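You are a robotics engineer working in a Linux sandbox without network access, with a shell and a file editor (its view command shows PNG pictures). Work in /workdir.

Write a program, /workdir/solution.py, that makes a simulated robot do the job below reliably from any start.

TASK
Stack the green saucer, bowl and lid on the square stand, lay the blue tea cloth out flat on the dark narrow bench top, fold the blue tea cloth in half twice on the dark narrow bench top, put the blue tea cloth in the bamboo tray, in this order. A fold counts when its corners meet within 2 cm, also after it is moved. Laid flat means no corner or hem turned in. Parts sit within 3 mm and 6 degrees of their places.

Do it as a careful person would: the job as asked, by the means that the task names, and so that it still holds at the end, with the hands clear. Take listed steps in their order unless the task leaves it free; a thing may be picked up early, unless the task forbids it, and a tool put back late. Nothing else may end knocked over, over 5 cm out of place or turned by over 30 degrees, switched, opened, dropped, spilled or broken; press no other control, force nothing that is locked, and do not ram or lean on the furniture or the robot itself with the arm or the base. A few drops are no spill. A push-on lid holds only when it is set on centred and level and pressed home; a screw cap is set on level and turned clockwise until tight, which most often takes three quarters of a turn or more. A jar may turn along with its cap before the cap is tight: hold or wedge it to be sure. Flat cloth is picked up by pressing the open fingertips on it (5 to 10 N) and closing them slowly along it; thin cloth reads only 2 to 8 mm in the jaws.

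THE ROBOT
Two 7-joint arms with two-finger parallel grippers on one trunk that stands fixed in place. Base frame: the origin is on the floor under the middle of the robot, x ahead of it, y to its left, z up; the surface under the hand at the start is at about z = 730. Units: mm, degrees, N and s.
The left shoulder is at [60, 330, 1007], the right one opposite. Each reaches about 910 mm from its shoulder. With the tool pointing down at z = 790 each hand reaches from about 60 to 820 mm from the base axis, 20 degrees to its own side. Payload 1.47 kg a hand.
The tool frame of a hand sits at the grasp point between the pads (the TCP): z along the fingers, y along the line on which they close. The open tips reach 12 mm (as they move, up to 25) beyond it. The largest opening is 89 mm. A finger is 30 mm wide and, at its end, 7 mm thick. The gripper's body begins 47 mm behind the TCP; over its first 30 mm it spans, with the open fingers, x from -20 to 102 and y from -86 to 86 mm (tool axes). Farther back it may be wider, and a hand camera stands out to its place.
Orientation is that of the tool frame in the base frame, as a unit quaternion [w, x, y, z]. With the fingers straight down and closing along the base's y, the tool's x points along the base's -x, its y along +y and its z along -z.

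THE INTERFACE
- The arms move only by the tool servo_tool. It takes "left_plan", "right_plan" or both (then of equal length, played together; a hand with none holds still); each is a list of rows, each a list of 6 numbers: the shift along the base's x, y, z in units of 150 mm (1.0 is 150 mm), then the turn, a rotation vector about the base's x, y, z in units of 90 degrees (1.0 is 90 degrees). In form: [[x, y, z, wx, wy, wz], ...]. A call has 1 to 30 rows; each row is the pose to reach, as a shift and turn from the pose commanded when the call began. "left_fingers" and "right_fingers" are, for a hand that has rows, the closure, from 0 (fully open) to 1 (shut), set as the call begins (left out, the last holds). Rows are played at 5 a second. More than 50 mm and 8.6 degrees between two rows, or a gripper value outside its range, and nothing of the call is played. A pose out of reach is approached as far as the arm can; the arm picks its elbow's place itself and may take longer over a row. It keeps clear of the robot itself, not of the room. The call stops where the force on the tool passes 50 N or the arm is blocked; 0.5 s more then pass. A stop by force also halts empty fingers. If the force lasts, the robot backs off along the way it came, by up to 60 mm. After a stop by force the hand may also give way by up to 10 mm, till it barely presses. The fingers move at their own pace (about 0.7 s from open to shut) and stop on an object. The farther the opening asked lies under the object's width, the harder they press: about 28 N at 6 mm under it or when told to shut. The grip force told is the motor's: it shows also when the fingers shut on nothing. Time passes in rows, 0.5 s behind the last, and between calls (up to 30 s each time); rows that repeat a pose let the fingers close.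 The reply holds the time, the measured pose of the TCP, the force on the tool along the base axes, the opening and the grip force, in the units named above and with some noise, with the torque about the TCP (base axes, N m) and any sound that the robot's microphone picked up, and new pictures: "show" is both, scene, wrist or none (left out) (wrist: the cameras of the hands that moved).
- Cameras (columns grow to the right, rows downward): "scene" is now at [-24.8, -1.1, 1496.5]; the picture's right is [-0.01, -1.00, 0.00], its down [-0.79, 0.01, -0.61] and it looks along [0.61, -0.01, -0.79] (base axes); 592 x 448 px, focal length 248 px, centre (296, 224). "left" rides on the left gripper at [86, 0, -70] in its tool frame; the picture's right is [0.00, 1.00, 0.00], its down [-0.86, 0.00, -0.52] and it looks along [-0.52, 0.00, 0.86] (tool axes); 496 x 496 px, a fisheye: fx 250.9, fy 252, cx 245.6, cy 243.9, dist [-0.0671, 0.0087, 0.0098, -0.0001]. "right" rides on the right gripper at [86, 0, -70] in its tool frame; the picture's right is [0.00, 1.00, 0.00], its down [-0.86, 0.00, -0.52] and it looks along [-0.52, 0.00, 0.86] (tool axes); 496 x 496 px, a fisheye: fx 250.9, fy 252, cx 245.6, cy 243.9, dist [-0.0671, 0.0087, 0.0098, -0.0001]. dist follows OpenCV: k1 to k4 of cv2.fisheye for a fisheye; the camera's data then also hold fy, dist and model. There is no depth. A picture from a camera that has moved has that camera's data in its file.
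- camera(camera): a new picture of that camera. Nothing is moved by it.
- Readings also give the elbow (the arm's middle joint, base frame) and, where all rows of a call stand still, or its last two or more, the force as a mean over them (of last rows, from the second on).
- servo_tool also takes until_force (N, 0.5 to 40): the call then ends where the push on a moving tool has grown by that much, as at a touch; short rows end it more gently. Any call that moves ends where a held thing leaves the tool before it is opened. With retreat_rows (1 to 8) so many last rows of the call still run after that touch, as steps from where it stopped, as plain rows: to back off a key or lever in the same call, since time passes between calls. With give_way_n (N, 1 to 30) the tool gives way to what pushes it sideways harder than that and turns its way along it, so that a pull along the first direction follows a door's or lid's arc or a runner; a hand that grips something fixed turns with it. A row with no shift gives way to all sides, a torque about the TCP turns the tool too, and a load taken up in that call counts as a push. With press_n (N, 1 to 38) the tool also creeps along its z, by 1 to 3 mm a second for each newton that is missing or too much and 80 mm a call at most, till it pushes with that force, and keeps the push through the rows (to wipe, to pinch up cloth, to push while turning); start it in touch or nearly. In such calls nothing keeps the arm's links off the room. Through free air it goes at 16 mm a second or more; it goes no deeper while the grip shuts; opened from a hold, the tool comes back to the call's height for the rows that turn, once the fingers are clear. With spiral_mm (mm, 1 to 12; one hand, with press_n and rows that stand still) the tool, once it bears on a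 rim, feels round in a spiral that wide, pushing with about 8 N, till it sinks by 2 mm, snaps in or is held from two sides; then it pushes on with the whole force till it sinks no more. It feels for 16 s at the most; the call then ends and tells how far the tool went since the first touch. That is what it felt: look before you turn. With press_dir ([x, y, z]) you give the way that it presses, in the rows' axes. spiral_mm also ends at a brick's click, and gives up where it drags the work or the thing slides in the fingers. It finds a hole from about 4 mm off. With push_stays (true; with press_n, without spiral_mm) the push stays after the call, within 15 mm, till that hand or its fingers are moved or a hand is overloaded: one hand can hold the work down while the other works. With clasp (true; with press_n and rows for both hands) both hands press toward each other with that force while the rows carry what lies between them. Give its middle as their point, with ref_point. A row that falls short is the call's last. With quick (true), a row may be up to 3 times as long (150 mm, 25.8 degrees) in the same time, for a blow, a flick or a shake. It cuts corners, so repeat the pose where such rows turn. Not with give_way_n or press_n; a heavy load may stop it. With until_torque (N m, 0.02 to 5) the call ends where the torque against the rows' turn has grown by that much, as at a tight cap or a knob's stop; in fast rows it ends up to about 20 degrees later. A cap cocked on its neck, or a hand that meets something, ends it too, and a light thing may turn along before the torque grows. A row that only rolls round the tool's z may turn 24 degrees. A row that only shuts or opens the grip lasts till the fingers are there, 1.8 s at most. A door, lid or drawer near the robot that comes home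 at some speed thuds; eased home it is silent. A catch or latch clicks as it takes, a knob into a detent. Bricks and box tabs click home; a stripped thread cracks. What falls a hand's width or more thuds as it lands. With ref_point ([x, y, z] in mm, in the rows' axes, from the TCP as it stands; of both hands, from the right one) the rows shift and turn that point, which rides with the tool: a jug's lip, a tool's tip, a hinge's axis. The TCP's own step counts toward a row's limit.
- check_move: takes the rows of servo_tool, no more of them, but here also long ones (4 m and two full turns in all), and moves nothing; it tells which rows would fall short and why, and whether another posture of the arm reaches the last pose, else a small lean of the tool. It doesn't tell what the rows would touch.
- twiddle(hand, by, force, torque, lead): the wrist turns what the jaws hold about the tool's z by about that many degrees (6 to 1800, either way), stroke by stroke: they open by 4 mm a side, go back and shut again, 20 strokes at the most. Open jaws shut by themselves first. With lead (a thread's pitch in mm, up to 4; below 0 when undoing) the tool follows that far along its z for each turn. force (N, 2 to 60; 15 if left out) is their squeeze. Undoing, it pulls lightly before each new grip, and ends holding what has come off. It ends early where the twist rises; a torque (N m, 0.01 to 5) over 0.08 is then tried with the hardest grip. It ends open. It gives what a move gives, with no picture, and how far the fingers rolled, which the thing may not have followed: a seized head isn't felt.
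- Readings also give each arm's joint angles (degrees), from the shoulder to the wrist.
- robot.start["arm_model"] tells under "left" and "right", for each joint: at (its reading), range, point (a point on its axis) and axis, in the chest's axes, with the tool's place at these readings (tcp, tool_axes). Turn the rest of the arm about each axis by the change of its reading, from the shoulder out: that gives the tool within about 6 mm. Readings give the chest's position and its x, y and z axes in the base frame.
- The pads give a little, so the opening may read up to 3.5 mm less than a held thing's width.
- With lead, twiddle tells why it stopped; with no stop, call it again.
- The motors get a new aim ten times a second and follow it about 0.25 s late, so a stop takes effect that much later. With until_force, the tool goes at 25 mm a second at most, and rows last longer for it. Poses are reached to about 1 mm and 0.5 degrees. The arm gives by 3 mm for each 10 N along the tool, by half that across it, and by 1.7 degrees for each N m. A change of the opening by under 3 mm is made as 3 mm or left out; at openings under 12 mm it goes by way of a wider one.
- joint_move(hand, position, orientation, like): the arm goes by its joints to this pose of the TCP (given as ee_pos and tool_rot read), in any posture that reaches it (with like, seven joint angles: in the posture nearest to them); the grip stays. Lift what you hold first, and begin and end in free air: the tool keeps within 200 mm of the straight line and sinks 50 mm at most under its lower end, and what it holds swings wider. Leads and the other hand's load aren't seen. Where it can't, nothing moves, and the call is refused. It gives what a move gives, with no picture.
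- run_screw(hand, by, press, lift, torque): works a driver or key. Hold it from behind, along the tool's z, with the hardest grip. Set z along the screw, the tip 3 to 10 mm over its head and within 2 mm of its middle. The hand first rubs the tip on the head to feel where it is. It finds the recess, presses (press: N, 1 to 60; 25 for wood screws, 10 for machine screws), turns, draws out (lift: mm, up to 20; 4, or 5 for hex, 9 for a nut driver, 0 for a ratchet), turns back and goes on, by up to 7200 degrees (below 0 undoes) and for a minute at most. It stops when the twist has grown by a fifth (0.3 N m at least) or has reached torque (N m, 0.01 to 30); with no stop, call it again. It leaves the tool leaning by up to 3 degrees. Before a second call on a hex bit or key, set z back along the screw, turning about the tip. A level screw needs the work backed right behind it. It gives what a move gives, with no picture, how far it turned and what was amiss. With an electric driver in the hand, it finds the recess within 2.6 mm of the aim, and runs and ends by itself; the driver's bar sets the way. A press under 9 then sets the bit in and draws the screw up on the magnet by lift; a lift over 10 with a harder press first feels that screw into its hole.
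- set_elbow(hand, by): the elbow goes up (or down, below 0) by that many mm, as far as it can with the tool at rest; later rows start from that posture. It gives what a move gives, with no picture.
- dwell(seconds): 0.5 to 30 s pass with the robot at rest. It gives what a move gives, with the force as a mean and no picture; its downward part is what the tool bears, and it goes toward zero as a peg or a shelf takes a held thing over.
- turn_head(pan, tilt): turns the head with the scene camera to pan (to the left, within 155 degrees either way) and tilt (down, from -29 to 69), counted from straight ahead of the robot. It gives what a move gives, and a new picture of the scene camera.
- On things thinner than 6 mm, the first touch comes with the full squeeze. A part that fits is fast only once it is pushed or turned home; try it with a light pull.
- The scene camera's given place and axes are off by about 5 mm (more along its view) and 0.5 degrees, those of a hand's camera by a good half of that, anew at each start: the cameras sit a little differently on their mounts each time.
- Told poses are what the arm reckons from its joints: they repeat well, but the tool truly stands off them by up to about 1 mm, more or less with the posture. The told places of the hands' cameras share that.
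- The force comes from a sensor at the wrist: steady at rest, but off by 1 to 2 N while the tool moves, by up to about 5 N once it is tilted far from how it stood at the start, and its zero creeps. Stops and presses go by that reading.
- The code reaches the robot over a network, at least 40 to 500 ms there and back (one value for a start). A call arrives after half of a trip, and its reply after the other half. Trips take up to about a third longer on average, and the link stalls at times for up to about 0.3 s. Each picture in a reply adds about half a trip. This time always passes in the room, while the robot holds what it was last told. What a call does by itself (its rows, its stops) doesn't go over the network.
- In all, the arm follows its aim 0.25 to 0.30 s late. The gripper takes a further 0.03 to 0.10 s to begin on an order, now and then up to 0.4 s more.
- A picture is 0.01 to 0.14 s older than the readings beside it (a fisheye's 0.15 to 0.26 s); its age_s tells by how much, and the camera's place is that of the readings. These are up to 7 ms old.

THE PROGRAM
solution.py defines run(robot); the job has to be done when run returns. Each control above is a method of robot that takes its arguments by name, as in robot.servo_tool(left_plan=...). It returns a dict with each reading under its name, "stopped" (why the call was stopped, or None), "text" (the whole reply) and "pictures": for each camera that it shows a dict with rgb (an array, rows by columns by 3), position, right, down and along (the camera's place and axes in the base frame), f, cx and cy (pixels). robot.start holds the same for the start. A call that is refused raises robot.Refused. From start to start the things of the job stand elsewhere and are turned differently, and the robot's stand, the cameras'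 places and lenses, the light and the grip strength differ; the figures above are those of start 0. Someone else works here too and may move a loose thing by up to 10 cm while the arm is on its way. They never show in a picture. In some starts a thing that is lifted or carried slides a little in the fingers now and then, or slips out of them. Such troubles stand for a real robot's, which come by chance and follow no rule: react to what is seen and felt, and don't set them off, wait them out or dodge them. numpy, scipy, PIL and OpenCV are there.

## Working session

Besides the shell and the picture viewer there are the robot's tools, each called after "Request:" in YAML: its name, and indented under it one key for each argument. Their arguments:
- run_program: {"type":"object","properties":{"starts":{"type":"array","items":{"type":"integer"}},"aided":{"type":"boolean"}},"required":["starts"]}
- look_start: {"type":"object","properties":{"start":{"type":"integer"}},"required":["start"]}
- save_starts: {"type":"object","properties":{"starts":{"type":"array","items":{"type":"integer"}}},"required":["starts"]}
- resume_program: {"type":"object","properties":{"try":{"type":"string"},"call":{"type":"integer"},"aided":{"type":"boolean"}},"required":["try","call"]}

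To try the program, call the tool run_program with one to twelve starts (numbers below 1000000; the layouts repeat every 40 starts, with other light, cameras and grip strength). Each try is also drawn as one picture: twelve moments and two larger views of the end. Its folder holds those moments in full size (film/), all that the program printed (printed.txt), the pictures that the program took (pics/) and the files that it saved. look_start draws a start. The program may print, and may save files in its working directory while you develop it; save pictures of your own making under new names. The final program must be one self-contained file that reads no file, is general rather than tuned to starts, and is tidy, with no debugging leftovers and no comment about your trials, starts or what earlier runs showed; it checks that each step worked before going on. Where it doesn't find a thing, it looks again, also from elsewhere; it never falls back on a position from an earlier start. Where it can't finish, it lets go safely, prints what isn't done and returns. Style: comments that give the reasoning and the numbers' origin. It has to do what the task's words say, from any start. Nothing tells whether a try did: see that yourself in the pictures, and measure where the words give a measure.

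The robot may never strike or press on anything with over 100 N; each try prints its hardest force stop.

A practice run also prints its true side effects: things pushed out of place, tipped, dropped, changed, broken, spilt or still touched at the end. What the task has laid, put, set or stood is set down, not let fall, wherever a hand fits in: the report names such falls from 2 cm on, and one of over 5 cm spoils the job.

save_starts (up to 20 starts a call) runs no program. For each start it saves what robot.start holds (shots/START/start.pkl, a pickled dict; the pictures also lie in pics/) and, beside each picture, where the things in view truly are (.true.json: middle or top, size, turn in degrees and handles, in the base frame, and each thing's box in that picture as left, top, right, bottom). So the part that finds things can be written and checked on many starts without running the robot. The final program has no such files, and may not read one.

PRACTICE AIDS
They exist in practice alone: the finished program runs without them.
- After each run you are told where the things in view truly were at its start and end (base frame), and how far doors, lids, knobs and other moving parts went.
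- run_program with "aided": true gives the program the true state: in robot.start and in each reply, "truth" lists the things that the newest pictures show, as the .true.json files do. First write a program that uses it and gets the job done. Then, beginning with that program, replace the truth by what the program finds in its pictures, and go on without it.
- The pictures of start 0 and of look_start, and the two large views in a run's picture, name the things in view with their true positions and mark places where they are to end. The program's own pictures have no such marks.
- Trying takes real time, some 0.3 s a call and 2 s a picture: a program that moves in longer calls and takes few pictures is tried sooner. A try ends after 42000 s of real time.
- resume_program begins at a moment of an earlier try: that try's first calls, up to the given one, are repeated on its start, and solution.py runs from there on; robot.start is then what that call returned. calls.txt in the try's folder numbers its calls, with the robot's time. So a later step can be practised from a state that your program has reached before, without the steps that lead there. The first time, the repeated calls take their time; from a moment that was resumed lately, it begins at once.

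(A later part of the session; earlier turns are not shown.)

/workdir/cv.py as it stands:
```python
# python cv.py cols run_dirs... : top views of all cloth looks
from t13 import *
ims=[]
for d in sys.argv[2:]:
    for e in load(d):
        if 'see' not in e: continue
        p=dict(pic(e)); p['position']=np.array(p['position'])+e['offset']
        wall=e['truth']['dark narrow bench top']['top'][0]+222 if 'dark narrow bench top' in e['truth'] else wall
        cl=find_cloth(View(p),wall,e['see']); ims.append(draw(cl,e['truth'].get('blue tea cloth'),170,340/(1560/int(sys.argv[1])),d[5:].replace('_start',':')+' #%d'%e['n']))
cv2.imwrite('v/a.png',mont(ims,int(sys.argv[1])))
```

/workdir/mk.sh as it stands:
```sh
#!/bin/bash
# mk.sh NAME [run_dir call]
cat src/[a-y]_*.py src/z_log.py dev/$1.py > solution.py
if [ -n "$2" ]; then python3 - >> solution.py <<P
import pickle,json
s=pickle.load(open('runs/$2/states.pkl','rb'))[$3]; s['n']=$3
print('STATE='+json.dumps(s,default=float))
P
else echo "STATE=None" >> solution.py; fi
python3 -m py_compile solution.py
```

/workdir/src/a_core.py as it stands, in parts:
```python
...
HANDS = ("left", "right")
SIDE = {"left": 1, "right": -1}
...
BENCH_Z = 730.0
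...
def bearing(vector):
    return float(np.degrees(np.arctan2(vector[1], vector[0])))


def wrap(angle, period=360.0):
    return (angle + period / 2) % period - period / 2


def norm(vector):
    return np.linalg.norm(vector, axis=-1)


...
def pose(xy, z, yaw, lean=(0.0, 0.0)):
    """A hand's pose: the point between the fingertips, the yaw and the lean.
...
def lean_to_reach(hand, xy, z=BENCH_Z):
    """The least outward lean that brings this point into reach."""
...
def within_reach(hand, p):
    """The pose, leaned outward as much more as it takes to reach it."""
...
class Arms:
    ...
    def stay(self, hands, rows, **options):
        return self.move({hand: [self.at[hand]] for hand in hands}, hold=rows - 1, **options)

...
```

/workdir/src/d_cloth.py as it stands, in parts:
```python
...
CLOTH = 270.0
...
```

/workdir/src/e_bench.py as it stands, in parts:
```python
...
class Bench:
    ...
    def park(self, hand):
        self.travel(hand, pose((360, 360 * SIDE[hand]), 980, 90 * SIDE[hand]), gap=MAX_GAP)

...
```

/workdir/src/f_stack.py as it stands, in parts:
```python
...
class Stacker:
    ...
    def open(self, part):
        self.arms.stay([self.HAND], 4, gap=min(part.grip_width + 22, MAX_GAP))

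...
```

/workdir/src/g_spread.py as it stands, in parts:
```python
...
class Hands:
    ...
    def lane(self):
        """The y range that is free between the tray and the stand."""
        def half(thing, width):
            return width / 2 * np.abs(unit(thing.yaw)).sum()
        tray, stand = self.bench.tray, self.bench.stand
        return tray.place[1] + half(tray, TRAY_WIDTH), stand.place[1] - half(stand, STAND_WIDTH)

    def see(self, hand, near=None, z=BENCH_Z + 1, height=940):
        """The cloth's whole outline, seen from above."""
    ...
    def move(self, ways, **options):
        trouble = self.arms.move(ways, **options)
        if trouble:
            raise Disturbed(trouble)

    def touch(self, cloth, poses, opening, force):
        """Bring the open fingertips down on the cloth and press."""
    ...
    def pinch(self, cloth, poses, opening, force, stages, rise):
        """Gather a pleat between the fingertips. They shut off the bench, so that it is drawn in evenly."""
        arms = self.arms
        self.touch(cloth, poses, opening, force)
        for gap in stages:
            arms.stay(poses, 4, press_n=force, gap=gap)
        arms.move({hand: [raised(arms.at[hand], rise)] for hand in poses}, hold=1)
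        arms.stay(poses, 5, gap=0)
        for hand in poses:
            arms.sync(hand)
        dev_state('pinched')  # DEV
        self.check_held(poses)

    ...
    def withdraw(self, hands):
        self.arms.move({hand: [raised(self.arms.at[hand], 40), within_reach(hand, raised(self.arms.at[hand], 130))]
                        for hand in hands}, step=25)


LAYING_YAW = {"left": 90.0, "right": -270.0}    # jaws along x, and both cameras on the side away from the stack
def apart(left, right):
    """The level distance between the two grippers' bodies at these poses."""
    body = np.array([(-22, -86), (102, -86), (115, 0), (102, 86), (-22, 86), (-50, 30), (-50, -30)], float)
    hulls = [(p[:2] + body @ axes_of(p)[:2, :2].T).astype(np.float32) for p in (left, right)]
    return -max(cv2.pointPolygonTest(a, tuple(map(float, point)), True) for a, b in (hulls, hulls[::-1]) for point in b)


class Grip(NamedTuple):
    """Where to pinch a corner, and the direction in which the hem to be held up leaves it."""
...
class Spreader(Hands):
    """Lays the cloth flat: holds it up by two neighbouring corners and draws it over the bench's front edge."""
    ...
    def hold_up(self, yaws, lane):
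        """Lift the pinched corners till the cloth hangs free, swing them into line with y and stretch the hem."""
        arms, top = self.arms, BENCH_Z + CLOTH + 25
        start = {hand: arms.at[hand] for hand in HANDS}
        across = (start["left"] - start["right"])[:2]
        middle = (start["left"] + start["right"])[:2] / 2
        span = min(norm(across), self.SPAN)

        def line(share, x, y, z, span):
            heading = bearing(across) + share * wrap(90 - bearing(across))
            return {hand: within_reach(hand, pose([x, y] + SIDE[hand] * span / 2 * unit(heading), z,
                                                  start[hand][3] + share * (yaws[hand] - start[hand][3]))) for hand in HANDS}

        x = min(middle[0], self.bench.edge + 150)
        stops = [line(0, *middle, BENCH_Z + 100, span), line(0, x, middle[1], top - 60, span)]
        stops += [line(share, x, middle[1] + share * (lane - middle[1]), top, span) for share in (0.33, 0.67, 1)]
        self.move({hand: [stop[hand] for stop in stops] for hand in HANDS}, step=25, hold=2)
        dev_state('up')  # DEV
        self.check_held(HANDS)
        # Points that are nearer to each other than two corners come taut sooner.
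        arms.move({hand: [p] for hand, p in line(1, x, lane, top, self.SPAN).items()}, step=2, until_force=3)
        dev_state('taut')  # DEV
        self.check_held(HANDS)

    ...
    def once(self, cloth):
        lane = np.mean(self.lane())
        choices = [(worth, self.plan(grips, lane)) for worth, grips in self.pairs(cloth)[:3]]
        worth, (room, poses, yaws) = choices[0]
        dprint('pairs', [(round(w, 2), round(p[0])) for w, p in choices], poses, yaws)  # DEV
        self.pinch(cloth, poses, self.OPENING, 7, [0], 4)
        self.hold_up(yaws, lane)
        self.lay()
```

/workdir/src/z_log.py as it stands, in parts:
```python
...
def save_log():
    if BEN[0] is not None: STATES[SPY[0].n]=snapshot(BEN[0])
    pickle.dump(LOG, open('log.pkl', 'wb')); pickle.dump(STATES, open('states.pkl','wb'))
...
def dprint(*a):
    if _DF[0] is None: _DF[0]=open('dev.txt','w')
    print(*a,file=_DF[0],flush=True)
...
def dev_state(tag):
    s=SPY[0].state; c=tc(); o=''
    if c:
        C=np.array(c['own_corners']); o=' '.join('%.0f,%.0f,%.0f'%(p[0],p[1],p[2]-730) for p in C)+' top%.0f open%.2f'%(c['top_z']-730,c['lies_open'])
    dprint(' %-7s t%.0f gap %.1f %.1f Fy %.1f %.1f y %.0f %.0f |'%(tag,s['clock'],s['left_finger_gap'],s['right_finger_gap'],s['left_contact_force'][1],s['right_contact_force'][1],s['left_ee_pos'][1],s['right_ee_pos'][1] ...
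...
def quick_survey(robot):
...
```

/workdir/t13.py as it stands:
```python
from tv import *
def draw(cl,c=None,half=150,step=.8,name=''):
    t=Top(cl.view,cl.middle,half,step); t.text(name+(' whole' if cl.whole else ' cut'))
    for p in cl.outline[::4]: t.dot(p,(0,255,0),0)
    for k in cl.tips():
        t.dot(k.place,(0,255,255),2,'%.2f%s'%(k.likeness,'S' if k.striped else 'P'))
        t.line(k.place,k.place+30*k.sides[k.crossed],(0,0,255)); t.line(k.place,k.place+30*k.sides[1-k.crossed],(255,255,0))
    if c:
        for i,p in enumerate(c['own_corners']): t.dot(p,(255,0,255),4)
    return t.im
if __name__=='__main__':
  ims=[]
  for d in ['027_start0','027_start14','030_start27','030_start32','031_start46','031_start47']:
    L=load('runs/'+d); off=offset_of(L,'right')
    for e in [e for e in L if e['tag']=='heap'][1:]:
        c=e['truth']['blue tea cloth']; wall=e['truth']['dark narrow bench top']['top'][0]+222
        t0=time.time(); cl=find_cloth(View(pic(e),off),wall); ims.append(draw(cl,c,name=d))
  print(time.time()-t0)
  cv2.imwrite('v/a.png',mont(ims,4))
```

```bash
cd /workdir && cat runs/033_*/dev.txt; python cv.py 4 runs/033_*
```

```text
edge 200 offset {'left': array([ 2.8, -2. , -0.8]), 'right': array([ 1.3,  4.3, -2.2])} calls 24
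lane (np.float64(-159.8952868794335), np.float64(148.30359959309575))
 see     t53 gap 88.9 88.9 Fy 0.3 0.0 y 26 -359 | 394,-30,1 380,67,2 483,100,1 424,-120,1 top58 open0.35
pairs [(np.float64(2.66), -8), (np.float64(1.99), -43), (np.float64(1.96), -5)] {'left': array([465.8,  74. , 730. , 133.5,   0. ,   0. ]), 'right': array([ 420.9,  -87.2,  730. , -312.5,    0. ,    0. ])} {'left': np.float64(110.0), 'right': np.float64(-260.0)}
 pinched t80 gap 2.1 2.3 Fy -0.3 0.0 y 74 -86 | 396,-36,1 380,67,2 470,87,0 414,-109,1 top60 open0.32
 up      t86 gap 2.1 2.3 Fy -0.2 -0.1 y 77 -89 | 354,-108,72 347,91,69 352,86,283 360,-108,284 top307 open0.17
 taut    t90 gap 2.1 2.3 Fy -0.9 0.8 y 110 -122 | 344,-141,71 342,103,70 352,119,284 361,-141,284 top307 open0.12
 drawn   t99 gap 2.1 2.3 Fy -0.7 0.6 y 111 -123 | 212,-151,1 210,117,1 442,121,1 449,-141,1 top23 open0.83
 opened  t104 gap 40.0 40.3 Fy 0.5 -0.6 y 111 -122 | 211,-151,1 210,117,1 463,126,0 470,-136,1 top25 open0.87
 ironed  t106 gap 40.0 40.3 Fy -0.1 0.5 y 113 -124 | 216,-149,1 219,119,1 485,128,0 491,-138,1 top20 open0.93
 see     t118 gap 40.0 88.9 Fy 0.0 0.0 y 27 -360 | 216,-149,1 219,119,1 485,127,1 488,-139,1 top19 open0.94
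edge 301 offset {'left': array([ 0.3, -2. , -2.7]), 'right': array([ 1.8,  2. , -2.5])} calls 24
lane (np.float64(-160.18208781590806), np.float64(156.14450442751507))
 see     t54 gap 89.0 89.0 Fy 0.5 0.0 y 30 -359 | 526,-46,3 513,74,1 614,91,1 568,-135,1 top60 open0.35
pairs [(np.float64(2.7), -5), (np.float64(2.0), -2), (np.float64(1.87), -12)] {'left': array([598.3,  65.4, 730. , 137.6,   0. ,   0. ]), 'right': array([ 566.6, -102.1,  730. , -326.7,    0. ,    0. ])} {'left': np.float64(110.0), 'right': np.float64(-270.0)}
 pinched t77 gap 1.9 1.9 Fy -0.1 0.4 y 65 -102 | 528,-50,1 512,74,1 602,77,0 555,-125,1 top60 open0.33
 up      t83 gap 1.9 1.9 Fy 0.2 0.0 y 83 -87 | 465,-121,62 451,113,66 452,90,282 455,-108,281 top307 open0.12
 taut    t87 gap 1.9 1.9 Fy 0.1 0.0 y 114 -118 | 445,-142,59 437,119,63 452,121,282 456,-140,281 top307 open0.10
 drawn   t96 gap 1.9 1.9 Fy 0.3 0.0 y 115 -118 | 301,-138,3 312,133,2 545,124,1 536,-132,0 top19 open0.90
 opened  t101 gap 39.7 40.0 Fy 0.4 -0.2 y 115 -118 | 300,-138,3 312,133,2 565,131,0 553,-128,0 top13 open0.95
 ironed  t103 gap 40.0 40.0 Fy 0.5 -0.2 y 116 -120 | 312,-140,3 322,131,2 586,132,0 574,-130,0 top10 open0.99
 see     t116 gap 40.0 89.0 Fy 0.4 0.0 y 31 -361 | 312,-140,3 322,131,2 585,132,1 573,-129,0 top8 open0.99
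```

View /workdir/v/a.png

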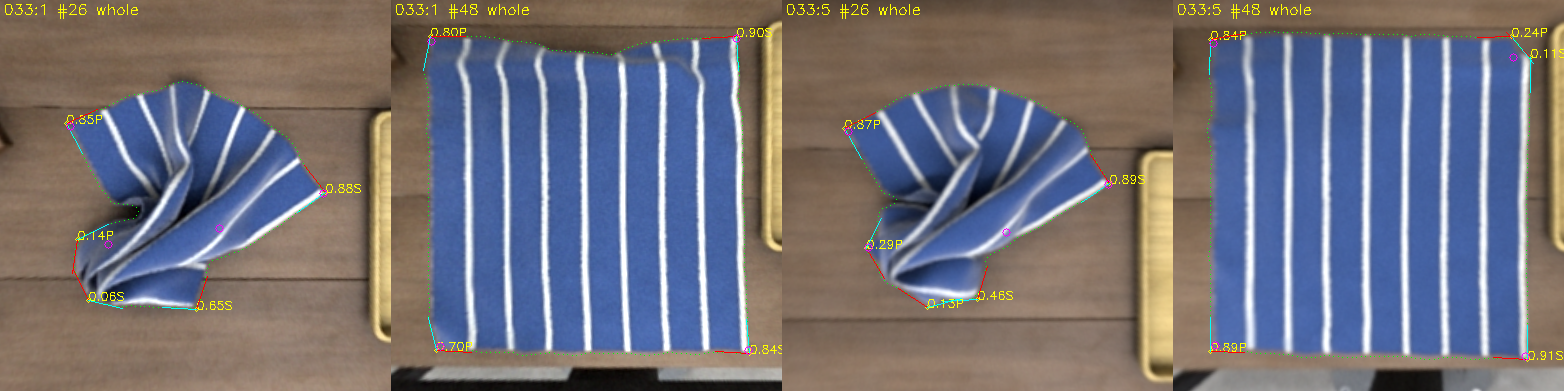

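```bash
cd /workdir && cat > dev/c7.py <<'E'
class Sp(Spreader):
    def lay(self):
        arms, edge = self.arms, self.bench.edge
        def ways(*stops):
            return {hand: [within_reach(hand, pose((edge + s[0], arms.at[hand][1]), BENCH_Z + s[1], arms.at[hand][3],(s[2] if len(s)>2 else 0,0)))
                           for s in stops] for hand in HANDS}
        h = CLOTH - self.INSET
        self.move(ways((-15, h + 50)), step=25, hold=3)
        self.move(ways((-15, h - 45), (100, 110), (200, 50), (h+10, 40)), step=20)
        self.move(ways(*[(h+s[0],*s[1:]) for s in self.V['down']]), step=8, hold=1)
        dev_state('drawn')
        if self.V.get('press',1):
            arms.stay(HANDS, 3, gap=12)
            arms.stay(HANDS, 4, press_n=4)
            arms.stay(HANDS, 3, press_n=4, gap=self.OPENING + 4)
            dev_state('opened')
            if self.V['iron']: arms.move({hand: [arms.at[hand] + [self.V['iron'], 2 * SIDE[hand], 0, 0, 0, 0]] for hand in HANDS}, step=4, press_n=4)
        else:
            arms.stay(HANDS, 4, gap=40)
        dev_state('ironed')
        self.withdraw(HANDS)
        self.last_seen = np.array([edge + 15 + CLOTH / 2, np.mean([arms.at[hand][1] for hand in HANDS])])
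    def pairs(self,cloth):
        P=super().pairs(cloth)
        return sorted(P,key=lambda p:-p[0]-(p[1][0].place[0]+p[1][1].place[0])/600)
VARS=[dict(down=[(0,20),(-22,7)],iron=25),
      dict(down=[(10,35,30),(5,14,30),(-5,8,30)],press=0),
      dict(down=[(10,35,25),(0,14,25),(-12,7,0)],iron=20),
      dict(down=[(5,24),(-5,16)],press=0)]
def run(robot):
    t0=_time.time()
    robot,B=quick_survey(robot)
    S=Sp(B); S.last_seen=np.array([B.wall-170,np.mean(S.lane())])
    try:
        for V in VARS:
            S.V=V; cloth=S.see('left'); dprint(V)
            S.once(cloth)
            B.park('right')
        S.see('left')
    except (Failed,Disturbed) as e: print('FAILED',e)
    finally:
        save_log(); print(robot.n,'calls',round(_time.time()-t0))
E
sed -i "s/dprint('pairs', \[(round(w, 2), round(p\[0\])) for w, p in choices\], poses, yaws)/dprint('pairs', ' '.join('%.2f\/%.0f' % (w, p[0]) for w, p in choices), *(p[[0, 1, 3]].round() for p in poses.values()))/" src/g_spread.py
sed -i "s/        dev_state('up')  # DEV//; s/        dev_state('pinched')  # DEV//" src/g_spread.py; sed -i '/^$/N;/^\n$/{N;/^\n\n$/D}' src/g_spread.py; ./mk.sh c7
```

```text
(no output)
```

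Request:
run_program:
  starts: [1,5]
  aided: true

```text
start 1: the program ran to its end; ended at 278 s after 108 calls; force stops 0; side effects: none; picture: runs/034_start1/film.png
truly, at the start (base frame, mm): square brewing stand middle [482.0, 231.0, 737.0], turned -56.0 degrees; green saucer middle [543.0, 388.0, 739.0], turned 115.0 degrees; brewing bowl middle [338.0, 314.0, 753.0], turned 161.0 degrees; brewing bowl lid middle [320.0, 195.0, 743.0], turned -113.0 degrees; blue tea cloth middle [406.0, 15.0, 746.0], its own corners [[394.0, -30.0, 731.0], [380.0, 67.0, 732.0], [483.0, 100.0, 731.0], [424.0, -120.0, 731.0]], 35% lying open; dark narrow bench top top [424.0, -265.0, 730.0], turned -90.0 degrees; cloth tray top [400.0, -255.0, 735.0], turned -90.0 degrees; bamboo tray middle [400.0, -255.0, 739.0], turned -90.0 degrees
truly, at the end (base frame, mm): square brewing stand middle [482.0, 231.0, 737.0], turned -56.0 degrees; green saucer middle [543.0, 388.0, 739.0], turned 115.0 degrees; brewing bowl middle [338.0, 314.0, 753.0], turned 161.0 degrees; brewing bowl lid middle [320.0, 195.0, 743.0], turned -113.0 degrees; blue tea cloth middle [362.0, -16.0, 733.0], its own corners [[257.0, -169.0, 734.0], [223.0, 97.0, 731.0], [452.0, 120.0, 731.0], [467.0, -140.0, 731.0]], 78% lying open; dark narrow bench top top [424.0, -265.0, 730.0], turned -90.0 degrees; cloth tray top [400.0, -255.0, 735.0], turned -90.0 degrees; upper lantern storey middle [310.0, -455.0, 750.0], turned -90.0 degrees; bamboo tray middle [400.0, -255.0, 739.0], turned -90.0 degrees; large lantern roof middle [435.0, -500.0, 753.0], turned -90.0 degrees; finished pagoda lantern middle [578.0, -530.0, 869.0], turned -90.0 degrees; lantern floor middle [310.0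, -555.0, 745.0], turned -90.0 degrees; frog finial middle [300.0, -670.0, 746.0], turned -90.0 degrees; lantern plinth middle [440.0, -680.0, 748.0], turned -90.0 degrees
108 calls 795

start 5: the program ran to its end; ended at 264 s after 106 calls; force stops 0; side effects: none; picture: runs/034_start5/film.png
truly, at the start (base frame, mm): square brewing stand middle [564.0, 241.0, 737.0], turned 133.0 degrees; green saucer middle [523.0, 412.0, 739.0], turned -14.0 degrees; brewing bowl middle [396.0, 398.0, 753.0], turned -38.0 degrees; brewing bowl lid middle [372.0, 276.0, 743.0], turned -160.0 degrees; blue tea cloth middle [547.0, -3.0, 748.0], its own corners [[526.0, -46.0, 733.0], [513.0, 74.0, 731.0], [614.0, 91.0, 731.0], [568.0, -135.0, 731.0]], 35% lying open; dark narrow bench top top [524.0, -265.0, 730.0], turned -90.0 degrees; cloth tray top [500.0, -255.0, 735.0], turned -90.0 degrees; bamboo tray middle [500.0, -255.0, 739.0], turned -90.0 degrees
truly, at the end (base frame, mm): square brewing stand middle [564.0, 241.0, 737.0], turned 133.0 degrees; green saucer middle [523.0, 412.0, 739.0], turned -14.0 degrees; brewing bowl middle [396.0, 398.0, 753.0], turned -38.0 degrees; brewing bowl lid middle [372.0, 276.0, 743.0], turned -160.0 degrees; blue tea cloth middle [463.0, 0.0, 731.0], its own corners [[550.0, -138.0, 741.0], [550.0, 134.0, 735.0], [331.0, 139.0, 731.0], [331.0, -139.0, 732.0]], 90% lying open; dark narrow bench top top [524.0, -265.0, 730.0], turned -90.0 degrees; cloth tray top [500.0, -255.0, 735.0], turned -90.0 degrees; upper lantern storey middle [410.0, -455.0, 750.0], turned -90.0 degrees; bamboo tray middle [500.0, -255.0, 739.0], turned -90.0 degrees; lantern floor middle [410.0, -555.0, 745.0], turned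 -90.0 degrees; large lantern roof middle [535.0, -500.0, 753.0], turned -90.0 degrees; finished pagoda lantern middle [677.0, -530.0, 869.0], turned -90.0 degrees; frog finial middle [400.0, -670.0, 746.0], turned -90.0 degrees
106 calls 771
```

```bash
cd /workdir && cat runs/034_*/dev.txt | grep -v taut | cut -c1-150; python cv.py 5 runs/034_*
```

```text
edge 200 offset {'left': array([ 2.9, -1.9, -0.5]), 'right': array([ 1.3,  4.3, -2.3])} calls 24
 see     t55 gap 88.9 88.9 Fy -0.3 -0.1 y 26 -360 | 394,-30,1 380,67,2 483,100,1 424,-120,1 top58 open0.35
{'down': [(0, 20), (-22, 7)], 'iron': 25}
pairs 2.65/-8 1.95/-5 1.98/-44 [466.  74. 132.] [ 421.  -86. -314.]
 drawn   t103 gap 2.1 2.1 Fy -0.6 0.7 y 111 -122 | 234,-150,1 236,119,1 426,122,3 433,-139,3 top21 open0.73
 opened  t108 gap 40.0 40.0 Fy 0.4 -0.6 y 111 -122 | 230,-140,1 247,126,1 445,128,1 451,-138,1 top25 open0.77
 ironed  t110 gap 40.0 40.0 Fy -0.1 0.1 y 113 -124 | 252,-139,1 271,128,1 468,129,1 475,-139,1 top24 open0.77
 see     t122 gap 40.0 88.9 Fy 0.0 -0.1 y 27 -360 | 252,-139,1 271,128,1 469,129,2 475,-140,1 top23 open0.77
{'down': [(10, 35, 30), (5, 14, 30), (-5, 8, 30)], 'press': 0}
pairs 2.55/0 2.40/0 2.55/0 [446. 115.  87.] [ 445. -126.  -82.]
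 drawn   t159 gap 2.3 3.1 Fy -0.4 0.2 y 110 -123 | 284,-167,12 234,78,1 447,126,4 447,-140,4 top31 open0.70
 ironed  t161 gap 40.8 40.3 Fy -0.9 0.5 y 110 -123 | 282,-169,12 234,78,1 441,129,11 476,-139,1 top26 open0.73
 see     t169 gap 40.3 88.9 Fy 0.0 0.1 y 26 -360 | 281,-169,11 234,78,1 440,130,8 480,-139,1 top24 open0.74
{'down': [(10, 35, 25), (0, 14, 25), (-12, 7, 0)], 'iron': 20}
pairs 2.58/0 2.28/-2 2.46/0 [420. 113.  99.] [ 449. -127.  -79.]
 drawn   t208 gap 1.6 2.9 Fy -0.1 0.0 y 110 -123 | 289,-150,3 289,118,1 454,99,13 440,-139,1 top36 open0.57
 opened  t213 gap 39.5 40.0 Fy 0.2 -0.3 y 111 -123 | 277,-145,3 284,118,1 466,112,12 462,-137,1 top27 open0.62
 ironed  t215 gap 39.5 40.0 Fy -0.4 0.0 y 113 -125 | 290,-149,4 301,123,1 485,114,12 480,-140,1 top27 open0.66
 see     t222 gap 39.5 88.9 Fy 0.0 -0.2 y 26 -360 | 290,-149,4 301,123,1 485,113,15 481,-140,1 top27 open0.66
{'down': [(5, 24), (-5, 16)], 'press': 0}
pairs 2.28/0 2.59/0 2.16/-20 [456.  98. 100.] [ 450. -126. -260.]
 drawn   t263 gap 1.6 2.1 Fy -0.2 -0.1 y 111 -122 | 257,-169,4 223,97,1 459,119,4 440,-140,2 top40 open0.75
 ironed  t265 gap 39.5 40.0 Fy -0.3 -0.4 y 111 -122 | 257,-169,4 223,97,1 452,120,1 467,-140,1 top19 open0.78
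 see     t277 gap 39.5 88.4 Fy 0.2 -0.2 y 26 -360 | 257,-169,4 223,97,1 452,120,1 467,-140,1 top19 open0.78
edge 301 offset {'left': array([ 0.5, -1.9, -2.6]), 'right': array([ 1.6,  1.7, -2.2])} calls 24
 see     t54 gap 89.0 89.0 Fy 0.3 0.0 y 30 -360 | 526,-46,3 513,74,1 614,91,1 568,-135,1 top60 open0.35
{'down': [(0, 20), (-22, 7)], 'iron': 25}
pairs 2.71/-6 2.02/-2 1.93/-11 [598.  65. 139.] [ 567. -102. -328.]
 drawn   t98 gap 1.9 1.9 Fy 0.1 0.1 y 114 -118 | 327,-138,6 339,133,2 529,123,5 532,-141,1 top21 open0.75
 opened  t103 gap 40.0 40.0 Fy 0.0 0.1 y 114 -118 | 315,-120,6 351,150,2 547,128,1 550,-139,1 top16 open0.81
 ironed  t105 gap 40.3 40.0 Fy -0.3 0.4 y 116 -120 | 335,-120,6 371,150,2 567,129,1 575,-142,1 top16 open0.83
 see     t118 gap 40.0 89.0 Fy 0.3 0.0 y 31 -360 | 336,-119,6 372,150,2 570,130,4 573,-140,1 top19 open0.82
{'down': [(10, 35, 30), (5, 14, 30), (-5, 8, 30)], 'press': 0}
pairs 2.30/0 2.52/0 2.76/0 [549. 113. 101.] [ 546. -122.  -93.]
 drawn   t155 gap 1.9 9.3 Fy -0.1 0.2 y 114 -118 | 366,-166,5 332,101,2 548,127,2 551,-134,1 top23 open0.76
 ironed  t157 gap 40.3 40.6 Fy -0.6 0.6 y 114 -119 | 366,-166,5 332,101,2 541,131,5 577,-137,1 top18 open0.78
 see     t165 gap 40.0 89.0 Fy 0.8 0.1 y 31 -360 | 366,-166,5 332,101,2 542,132,5 578,-137,1 top16 open0.78
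{'down': [(10, 35, 25), (0, 14, 25), (-12, 7, 0)], 'iron': 20}
pairs 2.71/0 2.74/0 2.41/0 [518. 119.  95.] [ 549. -124.  -83.]
 drawn   t203 gap 3.2 3.2 Fy 0.5 0.0 y 115 -118 | 379,-144,4 383,129,2 542,125,2 542,-135,1 top27 open0.61
 opened  t208 gap 40.3 40.3 Fy 0.5 0.0 y 114 -118 | 372,-135,4 393,135,2 561,127,1 563,-135,2 top17 open0.64
 ironed  t210 gap 40.3 40.3 Fy 0.6 0.2 y 116 -119 | 377,-129,3 409,142,2 581,129,0 582,-136,2 top20 open0.67
 see     t218 gap 40.3 89.0 Fy 0.5 -0.1 y 31 -361 | 377,-129,3 409,142,2 578,130,1 586,-135,1 top19 open0.67
{'down': [(5, 24), (-5, 16)], 'press': 0}
pairs 2.76/0 2.23/0 2.37/-1 [434. 126.  85.] [ 406. -115.  -97.]
 drawn   t253 gap 2.6 1.9 Fy 0.3 -0.3 y 115 -118 | 528,-134,4 536,129,3 331,139,1 331,-139,2 top30 open0.82
 ironed  t256 gap 40.3 40.0 Fy 0.1 -0.3 y 115 -118 | 531,-135,3 537,131,4 331,139,1 331,-139,2 top27 open0.85
 see     t263 gap 40.3 88.3 Fy 0.2 0.0 y 30 -360 | 550,-138,11 550,134,5 331,139,1 331,-139,2 top11 open0.90
```

View /workdir/v/a.png

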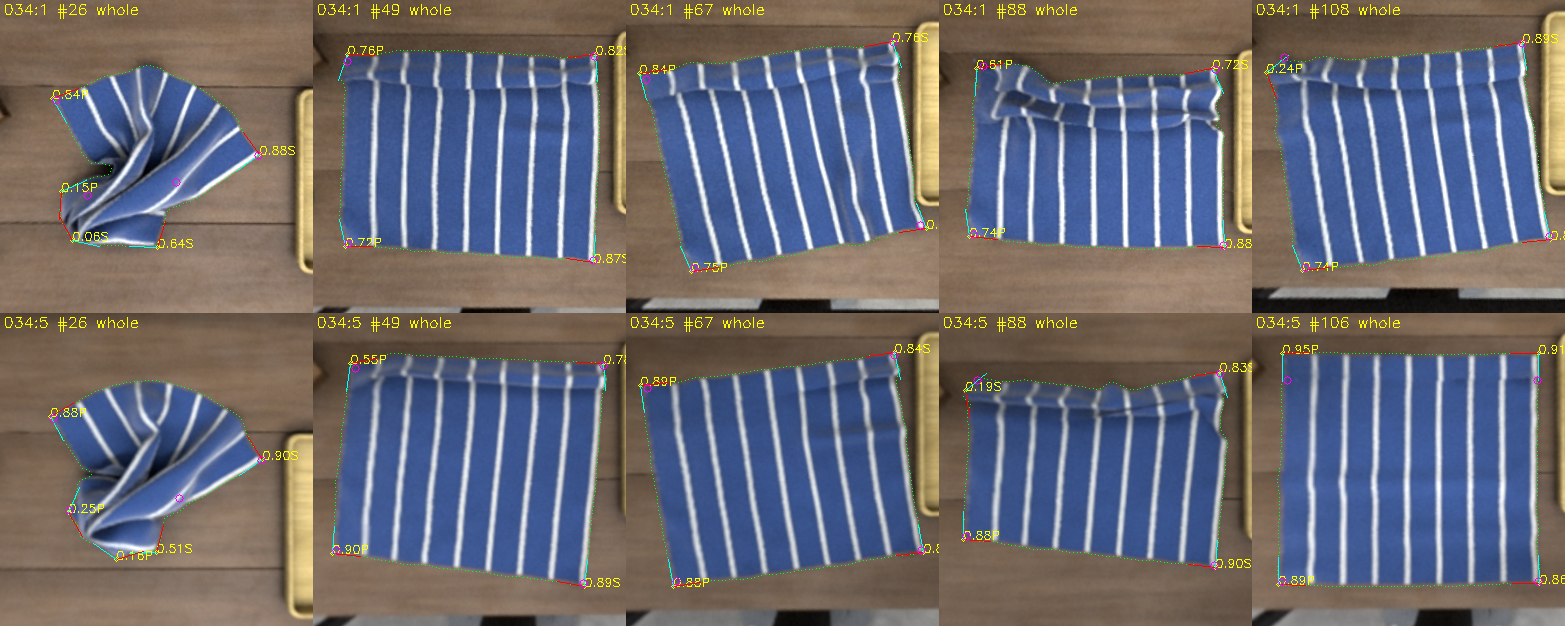

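```bash
cd /workdir && cat > dev/c8.py <<'E'
def run(robot):
    t0=_time.time()
    robot,B=quick_survey(robot)
    S=Spreader(B); S.last_seen=np.array([B.edge+150,np.mean(S.lane())]); arms=B.arms
    try:
        cloth=S.see('left'); m=cloth.middle
        poses={h:pose((m[0]-40,m[1]+SIDE[h]*105),730,LAYING_YAW[h]) for h in HANDS}
        S.touch(cloth,poses,40,4)
        for k in range(2):
            arms.move({h:[arms.at[h]+[-25,0,0,0,0,0]] for h in HANDS},step=6,press_n=4); dev_state('drag')
        S.withdraw(HANDS); B.park('right'); S.see('left')
    except (Failed,Disturbed) as e: print('FAILED',e)
    finally:
        save_log(); print(robot.n,'calls',round(_time.time()-t0))
E
./mk.sh c8 033_start1 48
```

```text
(no output)
```

Request:
resume_program:
  try: "033_start1"
  call: 48
  aided: true

```text
start 1: the program ran to its end; ended at 151 s after 15 calls; force stops 0; side effects: none; picture: runs/035_start1/film.png
truly, at the start (base frame, mm): square brewing stand middle [482.0, 231.0, 737.0], turned -56.0 degrees; green saucer middle [543.0, 388.0, 739.0], turned 115.0 degrees; brewing bowl middle [338.0, 314.0, 753.0], turned 161.0 degrees; brewing bowl lid middle [320.0, 195.0, 743.0], turned -113.0 degrees; blue tea cloth middle [406.0, 15.0, 746.0], its own corners [[394.0, -30.0, 731.0], [380.0, 67.0, 732.0], [483.0, 100.0, 731.0], [424.0, -120.0, 731.0]], 35% lying open; dark narrow bench top top [424.0, -265.0, 730.0], turned -90.0 degrees; cloth tray top [400.0, -255.0, 735.0], turned -90.0 degrees; bamboo tray middle [400.0, -255.0, 739.0], turned -90.0 degrees
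truly, at the end (base frame, mm): square brewing stand middle [482.0, 231.0, 737.0], turned -56.0 degrees; green saucer middle [543.0, 388.0, 739.0], turned 115.0 degrees; brewing bowl middle [338.0, 314.0, 753.0], turned 161.0 degrees; brewing bowl lid middle [320.0, 195.0, 743.0], turned -113.0 degrees; blue tea cloth middle [306.0, -10.0, 729.0], its own corners [[184.0, -148.0, 704.0], [199.0, 116.0, 704.0], [438.0, 129.0, 731.0], [437.0, -145.0, 731.0]], 91% lying open; dark narrow bench top top [424.0, -265.0, 730.0], turned -90.0 degrees; cloth tray top [400.0, -255.0, 735.0], turned -90.0 degrees; upper lantern storey middle [310.0, -455.0, 750.0], turned -90.0 degrees; bamboo tray middle [400.0, -255.0, 739.0], turned -90.0 degrees; large lantern roof middle [435.0, -500.0, 753.0], turned -90.0 degrees; finished pagoda lantern middle [578.0, -530.0, 869.0], turned -90.0 degrees; lantern floor middle [310.0, -555.0, 745.0], turned -90.0 degrees; frog finial middle [300.0, -670.0, 746.0], turned -90.0 degrees; lantern plinth middle [440.0, -680.0, 748.0], turned -90.0 degrees
63 calls 40
```

```bash
cd /workdir && cat runs/035_*/dev.txt | cut -c1-150; ./mk.sh c8 033_start5 48
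```

```text
edge 200 offset {'left': array([ 2.8, -2. , -0.8]), 'right': array([ 1.3,  4.3, -2.2])} calls 48
 see     t120 gap 40.0 88.9 Fy -0.2 -0.1 y 27 -360 | 216,-149,1 219,119,1 485,127,1 488,-139,1 top19 open0.94
 drag    t137 gap 40.0 39.5 Fy 0.2 -0.3 y 96 -113 | 194,-149,1 197,118,-1 464,128,1 463,-146,1 top8 open0.97
 drag    t139 gap 40.0 39.5 Fy 0.7 -1.0 y 96 -112 | 187,-148,-26 199,116,-26 439,129,1 438,-146,1 top7 open0.91
 see     t151 gap 40.0 88.9 Fy -0.1 0.2 y 25 -361 | 184,-148,-26 199,116,-26 438,129,1 437,-145,1 top7 open0.91
```

Request:
resume_program:
  try: "033_start5"
  call: 48
  aided: true

```text
start 5: the program ran to its end; ended at 148 s after 15 calls; force stops 0; side effects: none; picture: runs/036_start5/film.png
truly, at the start (base frame, mm): square brewing stand middle [564.0, 241.0, 737.0], turned 133.0 degrees; green saucer middle [523.0, 412.0, 739.0], turned -14.0 degrees; brewing bowl middle [396.0, 398.0, 753.0], turned -38.0 degrees; brewing bowl lid middle [372.0, 276.0, 743.0], turned -160.0 degrees; blue tea cloth middle [547.0, -3.0, 748.0], its own corners [[526.0, -46.0, 733.0], [513.0, 74.0, 731.0], [614.0, 91.0, 731.0], [568.0, -135.0, 731.0]], 35% lying open; dark narrow bench top top [524.0, -265.0, 730.0], turned -90.0 degrees; cloth tray top [500.0, -255.0, 735.0], turned -90.0 degrees; bamboo tray middle [500.0, -255.0, 739.0], turned -90.0 degrees
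truly, at the end (base frame, mm): square brewing stand middle [564.0, 241.0, 737.0], turned 133.0 degrees; green saucer middle [523.0, 412.0, 739.0], turned -14.0 degrees; brewing bowl middle [396.0, 398.0, 753.0], turned -38.0 degrees; brewing bowl lid middle [372.0, 276.0, 743.0], turned -160.0 degrees; blue tea cloth middle [406.0, -5.0, 729.0], its own corners [[282.0, -140.0, 700.0], [288.0, 129.0, 708.0], [539.0, 130.0, 731.0], [525.0, -130.0, 731.0]], 91% lying open; dark narrow bench top top [524.0, -265.0, 730.0], turned -90.0 degrees; cloth tray top [500.0, -255.0, 735.0], turned -90.0 degrees; upper lantern storey middle [410.0, -455.0, 750.0], turned -90.0 degrees; bamboo tray middle [500.0, -255.0, 739.0], turned -90.0 degrees; lantern floor middle [410.0, -555.0, 745.0], turned -90.0 degrees; large lantern roof middle [535.0, -500.0, 753.0], turned -90.0 degrees; finished pagoda lantern middle [677.0, -530.0, 869.0], turned -90.0 degrees; frog finial middle [400.0, -670.0, 746.0], turned -90.0 degrees
63 calls 37
```

```bash
cd /workdir && cat runs/036_*/dev.txt | cut -c1-150
```

```text
edge 301 offset {'left': array([ 0.3, -2. , -2.7]), 'right': array([ 1.8,  2. , -2.5])} calls 48
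 see     t118 gap 40.0 89.0 Fy 0.4 0.0 y 31 -360 | 312,-140,3 322,131,2 585,132,1 573,-129,0 top8 open0.99
 drag    t134 gap 40.0 40.0 Fy 0.0 -0.3 y 102 -108 | 289,-140,3 299,130,2 564,129,1 550,-130,1 top6 open0.99
 drag    t136 gap 40.0 40.0 Fy 0.1 0.1 y 102 -108 | 283,-140,-30 289,129,-22 539,130,1 525,-130,1 top6 open0.92
 see     t148 gap 40.0 89.0 Fy 0.2 0.2 y 30 -360 | 282,-140,-30 288,129,-22 539,130,1 525,-130,1 top6 open0.91
```

```bash
cd /workdir && cat > dev/c9.py <<'E'
class Sp(Spreader):
    def grip_at(self, corner, side):
        hem = corner.sides[side]
        inward = hem[::-1] * ([-1, 1] if side == 0 else [1, -1])
        g=Grip(corner.place + self.V['along'] * hem + self.V['inset'] * inward, bearing(hem))
        self.sd[tuple(g.place)]=1 if side==0 else -1
        return g
    def options(self, hand, grip, lane):
        end = (self.bench.edge + CLOTH, lane + SIDE[hand] * self.SPAN / 2)
        turn = wrap(-90 * SIDE[hand] - grip.hem)
        found = []
        for square_on in (90 * SIDE[hand] - turn, 270 * SIDE[hand] - turn):
            for skew in (0,):
                p = pose(grip.place, BENCH_Z, square_on + skew + self.sd[tuple(grip.place)]*self.V['ridge'])
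                e=pose(end, BENCH_Z, p[3] + turn)
                room = min(self.bench.room(hand, q, self.OPENING) for q in (p, e))
                found.append((min(room - 10, 0) - 3 * norm(lean_to_reach(hand, p[:2])) - abs(skew) / 4, p, p[3] + turn,e))
        return sorted(found, key=lambda option: -option[0])[:6]
    def plan(self, grips, lane):
        plans = []
        for order in (grips, grips[::-1]):
            crossing = min((order[0].place - order[1].place)[1] + 60, 0)
            left, right = (self.options(hand, grip, lane) for hand, grip in zip(HANDS, order))
            plans += [(a[0] + b[0] + min(apart(a[1], b[1]),apart(a[3],b[3]), 0) + crossing,
                       dict(zip(HANDS, (a[1], b[1]))), dict(zip(HANDS, (a[2], b[2])))) for a in left for b in right]
        return max(plans, key=lambda plan: plan[0])
    def lay(self):
        arms, edge = self.arms, self.bench.edge
        def ways(*stops):
            return {hand: [within_reach(hand, pose((edge + s[0], arms.at[hand][1]), BENCH_Z + s[1], arms.at[hand][3]))
                           for s in stops] for hand in HANDS}
        h = CLOTH - self.V['inset']
        self.move(ways((-15, h + 50)), step=25, hold=3)
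        self.move(ways((-15, h - 45), (100, 110), (200, 35), (h-10, 14),(h-5,7)), step=20,hold=1)
        dev_state('drawn')
        arms.stay(HANDS, 3, gap=12)
        arms.stay(HANDS, 4, press_n=4)
        for gap,dx,dy in self.V['stages']:
            arms.move({hand: [arms.at[hand] + [dx, dy * SIDE[hand], 0, 0, 0, 0]] for hand in HANDS}, step=4, press_n=4,gap=gap,hold=1)
            dev_state('open%d'%gap)
        self.withdraw(HANDS)
        self.last_seen = np.array([edge + 15 + CLOTH / 2, np.mean([arms.at[hand][1] for hand in HANDS])])
    def pairs(self,cloth):
        self.sd={}
        P=super().pairs(cloth)
        return sorted(P,key=lambda p:-p[0]+(p[1][0].place[0]+p[1][1].place[0])/300)
    def see(self,hand):
        return super().see(hand)
VARS=[dict(ridge=45,along=21,inset=21,span=226,stages=[(26,8,6),(40,14,6)]),
      dict(ridge=90,along=28,inset=10,span=200,stages=[(24,6,6),(38,10,8)]),
      dict(ridge=45,along=24,inset=18,span=220,stages=[(40,20,10)])]
def run(robot):
    t0=_time.time()
    robot,B=quick_survey(robot)
    S=Sp(B); S.last_seen=np.array([B.edge+150,np.mean(S.lane())])
    try:
        for V in VARS:
            S.V=V; S.SPAN=V['span']; cloth=S.see('left'); dprint(V)
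            S.once(cloth)
            B.park('right')
        S.see('left')
    except (Failed,Disturbed) as e: print('FAILED',e)
    finally:
        save_log(); print(robot.n,'calls',round(_time.time()-t0))
E
./mk.sh c9 033_start5 48
```

```text
(no output)
```

Request:
resume_program:
  try: "033_start5"
  call: 48
  aided: true

```text
start 5: the program ran to its end; ended at 144 s after 11 calls; force stops 0; side effects: tea cloth is still touched; picture: runs/037_start5/film.png
truly, at the start (base frame, mm): square brewing stand middle [564.0, 241.0, 737.0], turned 133.0 degrees; green saucer middle [523.0, 412.0, 739.0], turned -14.0 degrees; brewing bowl middle [396.0, 398.0, 753.0], turned -38.0 degrees; brewing bowl lid middle [372.0, 276.0, 743.0], turned -160.0 degrees; blue tea cloth middle [547.0, -3.0, 748.0], its own corners [[526.0, -46.0, 733.0], [513.0, 74.0, 731.0], [614.0, 91.0, 731.0], [568.0, -135.0, 731.0]], 35% lying open; dark narrow bench top top [524.0, -265.0, 730.0], turned -90.0 degrees; cloth tray top [500.0, -255.0, 735.0], turned -90.0 degrees; bamboo tray middle [500.0, -255.0, 739.0], turned -90.0 degrees
truly, at the end (base frame, mm): square brewing stand middle [564.0, 241.0, 737.0], turned 133.0 degrees; green saucer middle [523.0, 412.0, 739.0], turned -14.0 degrees; brewing bowl middle [396.0, 398.0, 753.0], turned -38.0 degrees; brewing bowl lid middle [372.0, 276.0, 743.0], turned -160.0 degrees; blue tea cloth middle [447.0, -4.0, 732.0], its own corners [[322.0, -131.0, 744.0], [311.0, 127.0, 731.0], [579.0, 134.0, 731.0], [564.0, -129.0, 730.0]], 94% lying open; dark narrow bench top top [524.0, -265.0, 730.0], turned -90.0 degrees; cloth tray top [500.0, -255.0, 735.0], turned -90.0 degrees; bamboo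 tray middle [500.0, -255.0, 739.0], turned -90.0 degrees; upper lantern storey middle [410.0, -455.0, 750.0], turned -90.0 degrees; large lantern roof middle [535.0, -500.0, 753.0], turned -90.0 degrees; lantern floor middle [410.0, -555.0, 745.0], turned -90.0 degrees
FAILED the fingers are empty
59 calls 60
```

```bash
cd /workdir && cat runs/037_*/dev.txt | cut -c1-150; python cv.py 4 runs/037_*
```

```text
edge 301 offset {'left': array([ 0.3, -2. , -2.7]), 'right': array([ 1.8,  2. , -2.5])} calls 48
 see     t118 gap 40.0 89.0 Fy 0.4 0.0 y 31 -361 | 312,-140,3 322,131,2 585,132,1 573,-129,0 top8 open0.99
{'ridge': 45, 'along': 21, 'inset': 21, 'span': 226, 'stages': [(26, 8, 6), (40, 14, 6)]}
pairs 2.74/-14 2.04/0 2.66/-18 [337. 113. 133.] [ 331. -123. -319.]
```

View /workdir/v/a.png

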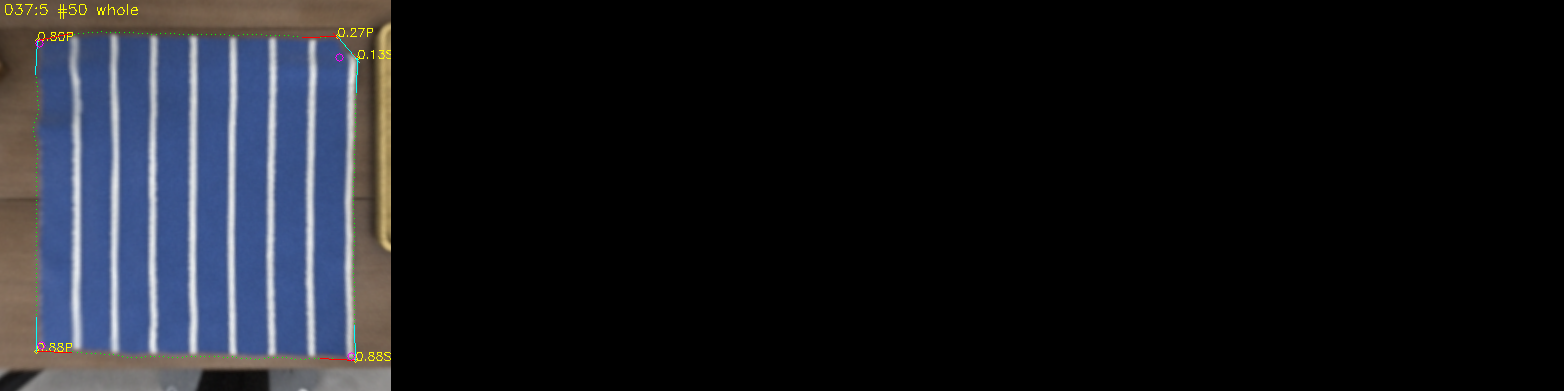

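```bash
cd /workdir && python - <<'E'
s=open('dev/c9.py').read()
s=s.replace("    def see(self,hand):\n        return super().see(hand)\n","""    def touch(self,cloth,poses,opening,force):
        super().touch(cloth,poses,opening,force)
        arms=self.arms; d=(poses['left']-poses['right'])[:2]; span=norm(d); d/=span
        g=self.V['gather']
        arms.move({h:[arms.at[h]+[*(-SIDE[h]*g*d),0,0,0,0]] for h in HANDS},step=5,press_n=force,hold=1)
""")
s=s.replace("span=226,","span=226,gather=13,").replace("span=200,","span=200,gather=17,").replace("span=220,","span=220,gather=13,")
s=s.replace("dict(ridge=45,along=21,inset=21,","dict(ridge=45,along=23,inset=23,").replace("span=226","span=222").replace("along=24,inset=18,span=220","along=27,inset=20,span=214")
s=s.replace("""            S.once(cloth)
""","""            try: S.once(cloth)
            except Disturbed as e:
                dev_state(str(e)); B.arms.stay(HANDS,4,gap=40); S.withdraw(HANDS)
""")
open('dev/c9.py','w').write(s)
E
./mk.sh c9 033_start5 48
```

```text
(no output)
```

Request:
resume_program:
  try: "033_start5"
  call: 48
  aided: true

```text
start 5: the program ran to its end; ended at 261 s after 55 calls; force stops 0; side effects: none; picture: runs/038_start5/film.png
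truly, at the start (base frame, mm): square brewing stand middle [564.0, 241.0, 737.0], turned 133.0 degrees; green saucer middle [523.0, 412.0, 739.0], turned -14.0 degrees; brewing bowl middle [396.0, 398.0, 753.0], turned -38.0 degrees; brewing bowl lid middle [372.0, 276.0, 743.0], turned -160.0 degrees; blue tea cloth middle [547.0, -3.0, 748.0], its own corners [[526.0, -46.0, 733.0], [513.0, 74.0, 731.0], [614.0, 91.0, 731.0], [568.0, -135.0, 731.0]], 35% lying open; dark narrow bench top top [524.0, -265.0, 730.0], turned -90.0 degrees; cloth tray top [500.0, -255.0, 735.0], turned -90.0 degrees; bamboo tray middle [500.0, -255.0, 739.0], turned -90.0 degrees
truly, at the end (base frame, mm): square brewing stand middle [564.0, 241.0, 737.0], turned 133.0 degrees; green saucer middle [523.0, 412.0, 739.0], turned -14.0 degrees; brewing bowl middle [396.0, 398.0, 753.0], turned -38.0 degrees; brewing bowl lid middle [372.0, 276.0, 743.0], turned -160.0 degrees; blue tea cloth middle [488.0, 6.0, 733.0], its own corners [[562.0, -124.0, 744.0], [552.0, 129.0, 732.0], [371.0, 144.0, 733.0], [362.0, -101.0, 741.0]], 79% lying open; dark narrow bench top top [524.0, -265.0, 730.0], turned -90.0 degrees; cloth tray top [500.0, -255.0, 735.0], turned -90.0 degrees; upper lantern storey middle [410.0, -455.0, 750.0], turned -90.0 degrees; bamboo tray middle [500.0, -255.0, 739.0], turned -90.0 degrees; lantern floor middle [410.0, -555.0, 745.0], turned -90.0 degrees; large lantern roof middle [535.0, -500.0, 753.0], turned -90.0 degrees; finished pagoda lantern middle [677.0, -530.0, 869.0], turned -90.0 degrees; frog finial middle [400.0, -670.0, 746.0], turned -90.0 degrees
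103 calls 275
```

```bash
cd /workdir && cat runs/038_*/dev.txt | cut -c1-150; python cv.py 4 runs/038_*
```

```text
edge 301 offset {'left': array([ 0.3, -2. , -2.7]), 'right': array([ 1.8,  2. , -2.5])} calls 48
 see     t118 gap 40.0 89.0 Fy 0.4 0.0 y 31 -361 | 312,-140,3 322,131,2 585,132,1 573,-129,0 top8 open0.99
{'ridge': 45, 'along': 23, 'inset': 23, 'span': 222, 'gather': 13, 'stages': [(26, 8, 6), (40, 14, 6)]}
pairs 2.74/-14 2.04/0 2.66/-18 [339. 111. 133.] [ 333. -121. -319.]
 the fingers are empty t142 gap 0.0 2.6 Fy 0.1 0.0 y 99 -108 | 327,-113,19 312,123,1 578,133,1 563,-129,0 top20 open0.90
 see     t158 gap 40.0 89.0 Fy 0.0 0.1 y 28 -360 | 320,-122,19 315,131,1 578,133,1 563,-129,0 top19 open0.93
{'ridge': 90, 'along': 28, 'inset': 10, 'span': 200, 'gather': 17, 'stages': [(24, 6, 6), (38, 10, 8)]}
pairs 2.51/0 2.61/0 1.82/0 [322. 106. 180.] [ 323. -105. -187.]
 taut    t190 gap 2.6 1.9 Fy -1.7 2.0 y 97 -101 | 325,-102,295 315,104,283 344,141,76 320,-115,78 top308 open0.20
 drawn   t198 gap 2.6 1.9 Fy -1.8 2.1 y 96 -101 | 558,-102,7 549,110,3 361,148,1 357,-117,10 top20 open0.81
 open24  t203 gap 24.0 24.0 Fy -0.5 0.5 y 102 -106 | 568,-117,5 554,126,1 365,148,1 360,-116,10 top13 open0.83
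 open38  t205 gap 38.4 38.4 Fy -1.1 1.3 y 110 -114 | 570,-130,12 566,138,1 374,151,1 367,-111,10 top12 open0.85
 see     t216 gap 38.1 89.0 Fy 0.2 0.0 y 31 -361 | 570,-125,14 563,134,2 374,151,1 367,-112,10 top14 open0.84
{'ridge': 45, 'along': 27, 'inset': 20, 'span': 214, 'gather': 13, 'stages': [(40, 20, 10)]}
pairs 2.23/-18 2.17/0 2.58/-16 [387. 128. 304.] [ 377.  -86. -141.]
 the fingers are empty t244 gap 1.9 0.0 Fy 0.1 -0.3 y 116 -74 | 561,-124,14 549,128,2 369,140,4 365,-96,10 top18 open0.75
 see     t260 gap 40.0 89.0 Fy 0.4 -0.1 y 44 -360 | 562,-124,14 552,129,2 371,144,3 362,-101,11 top16 open0.79
```

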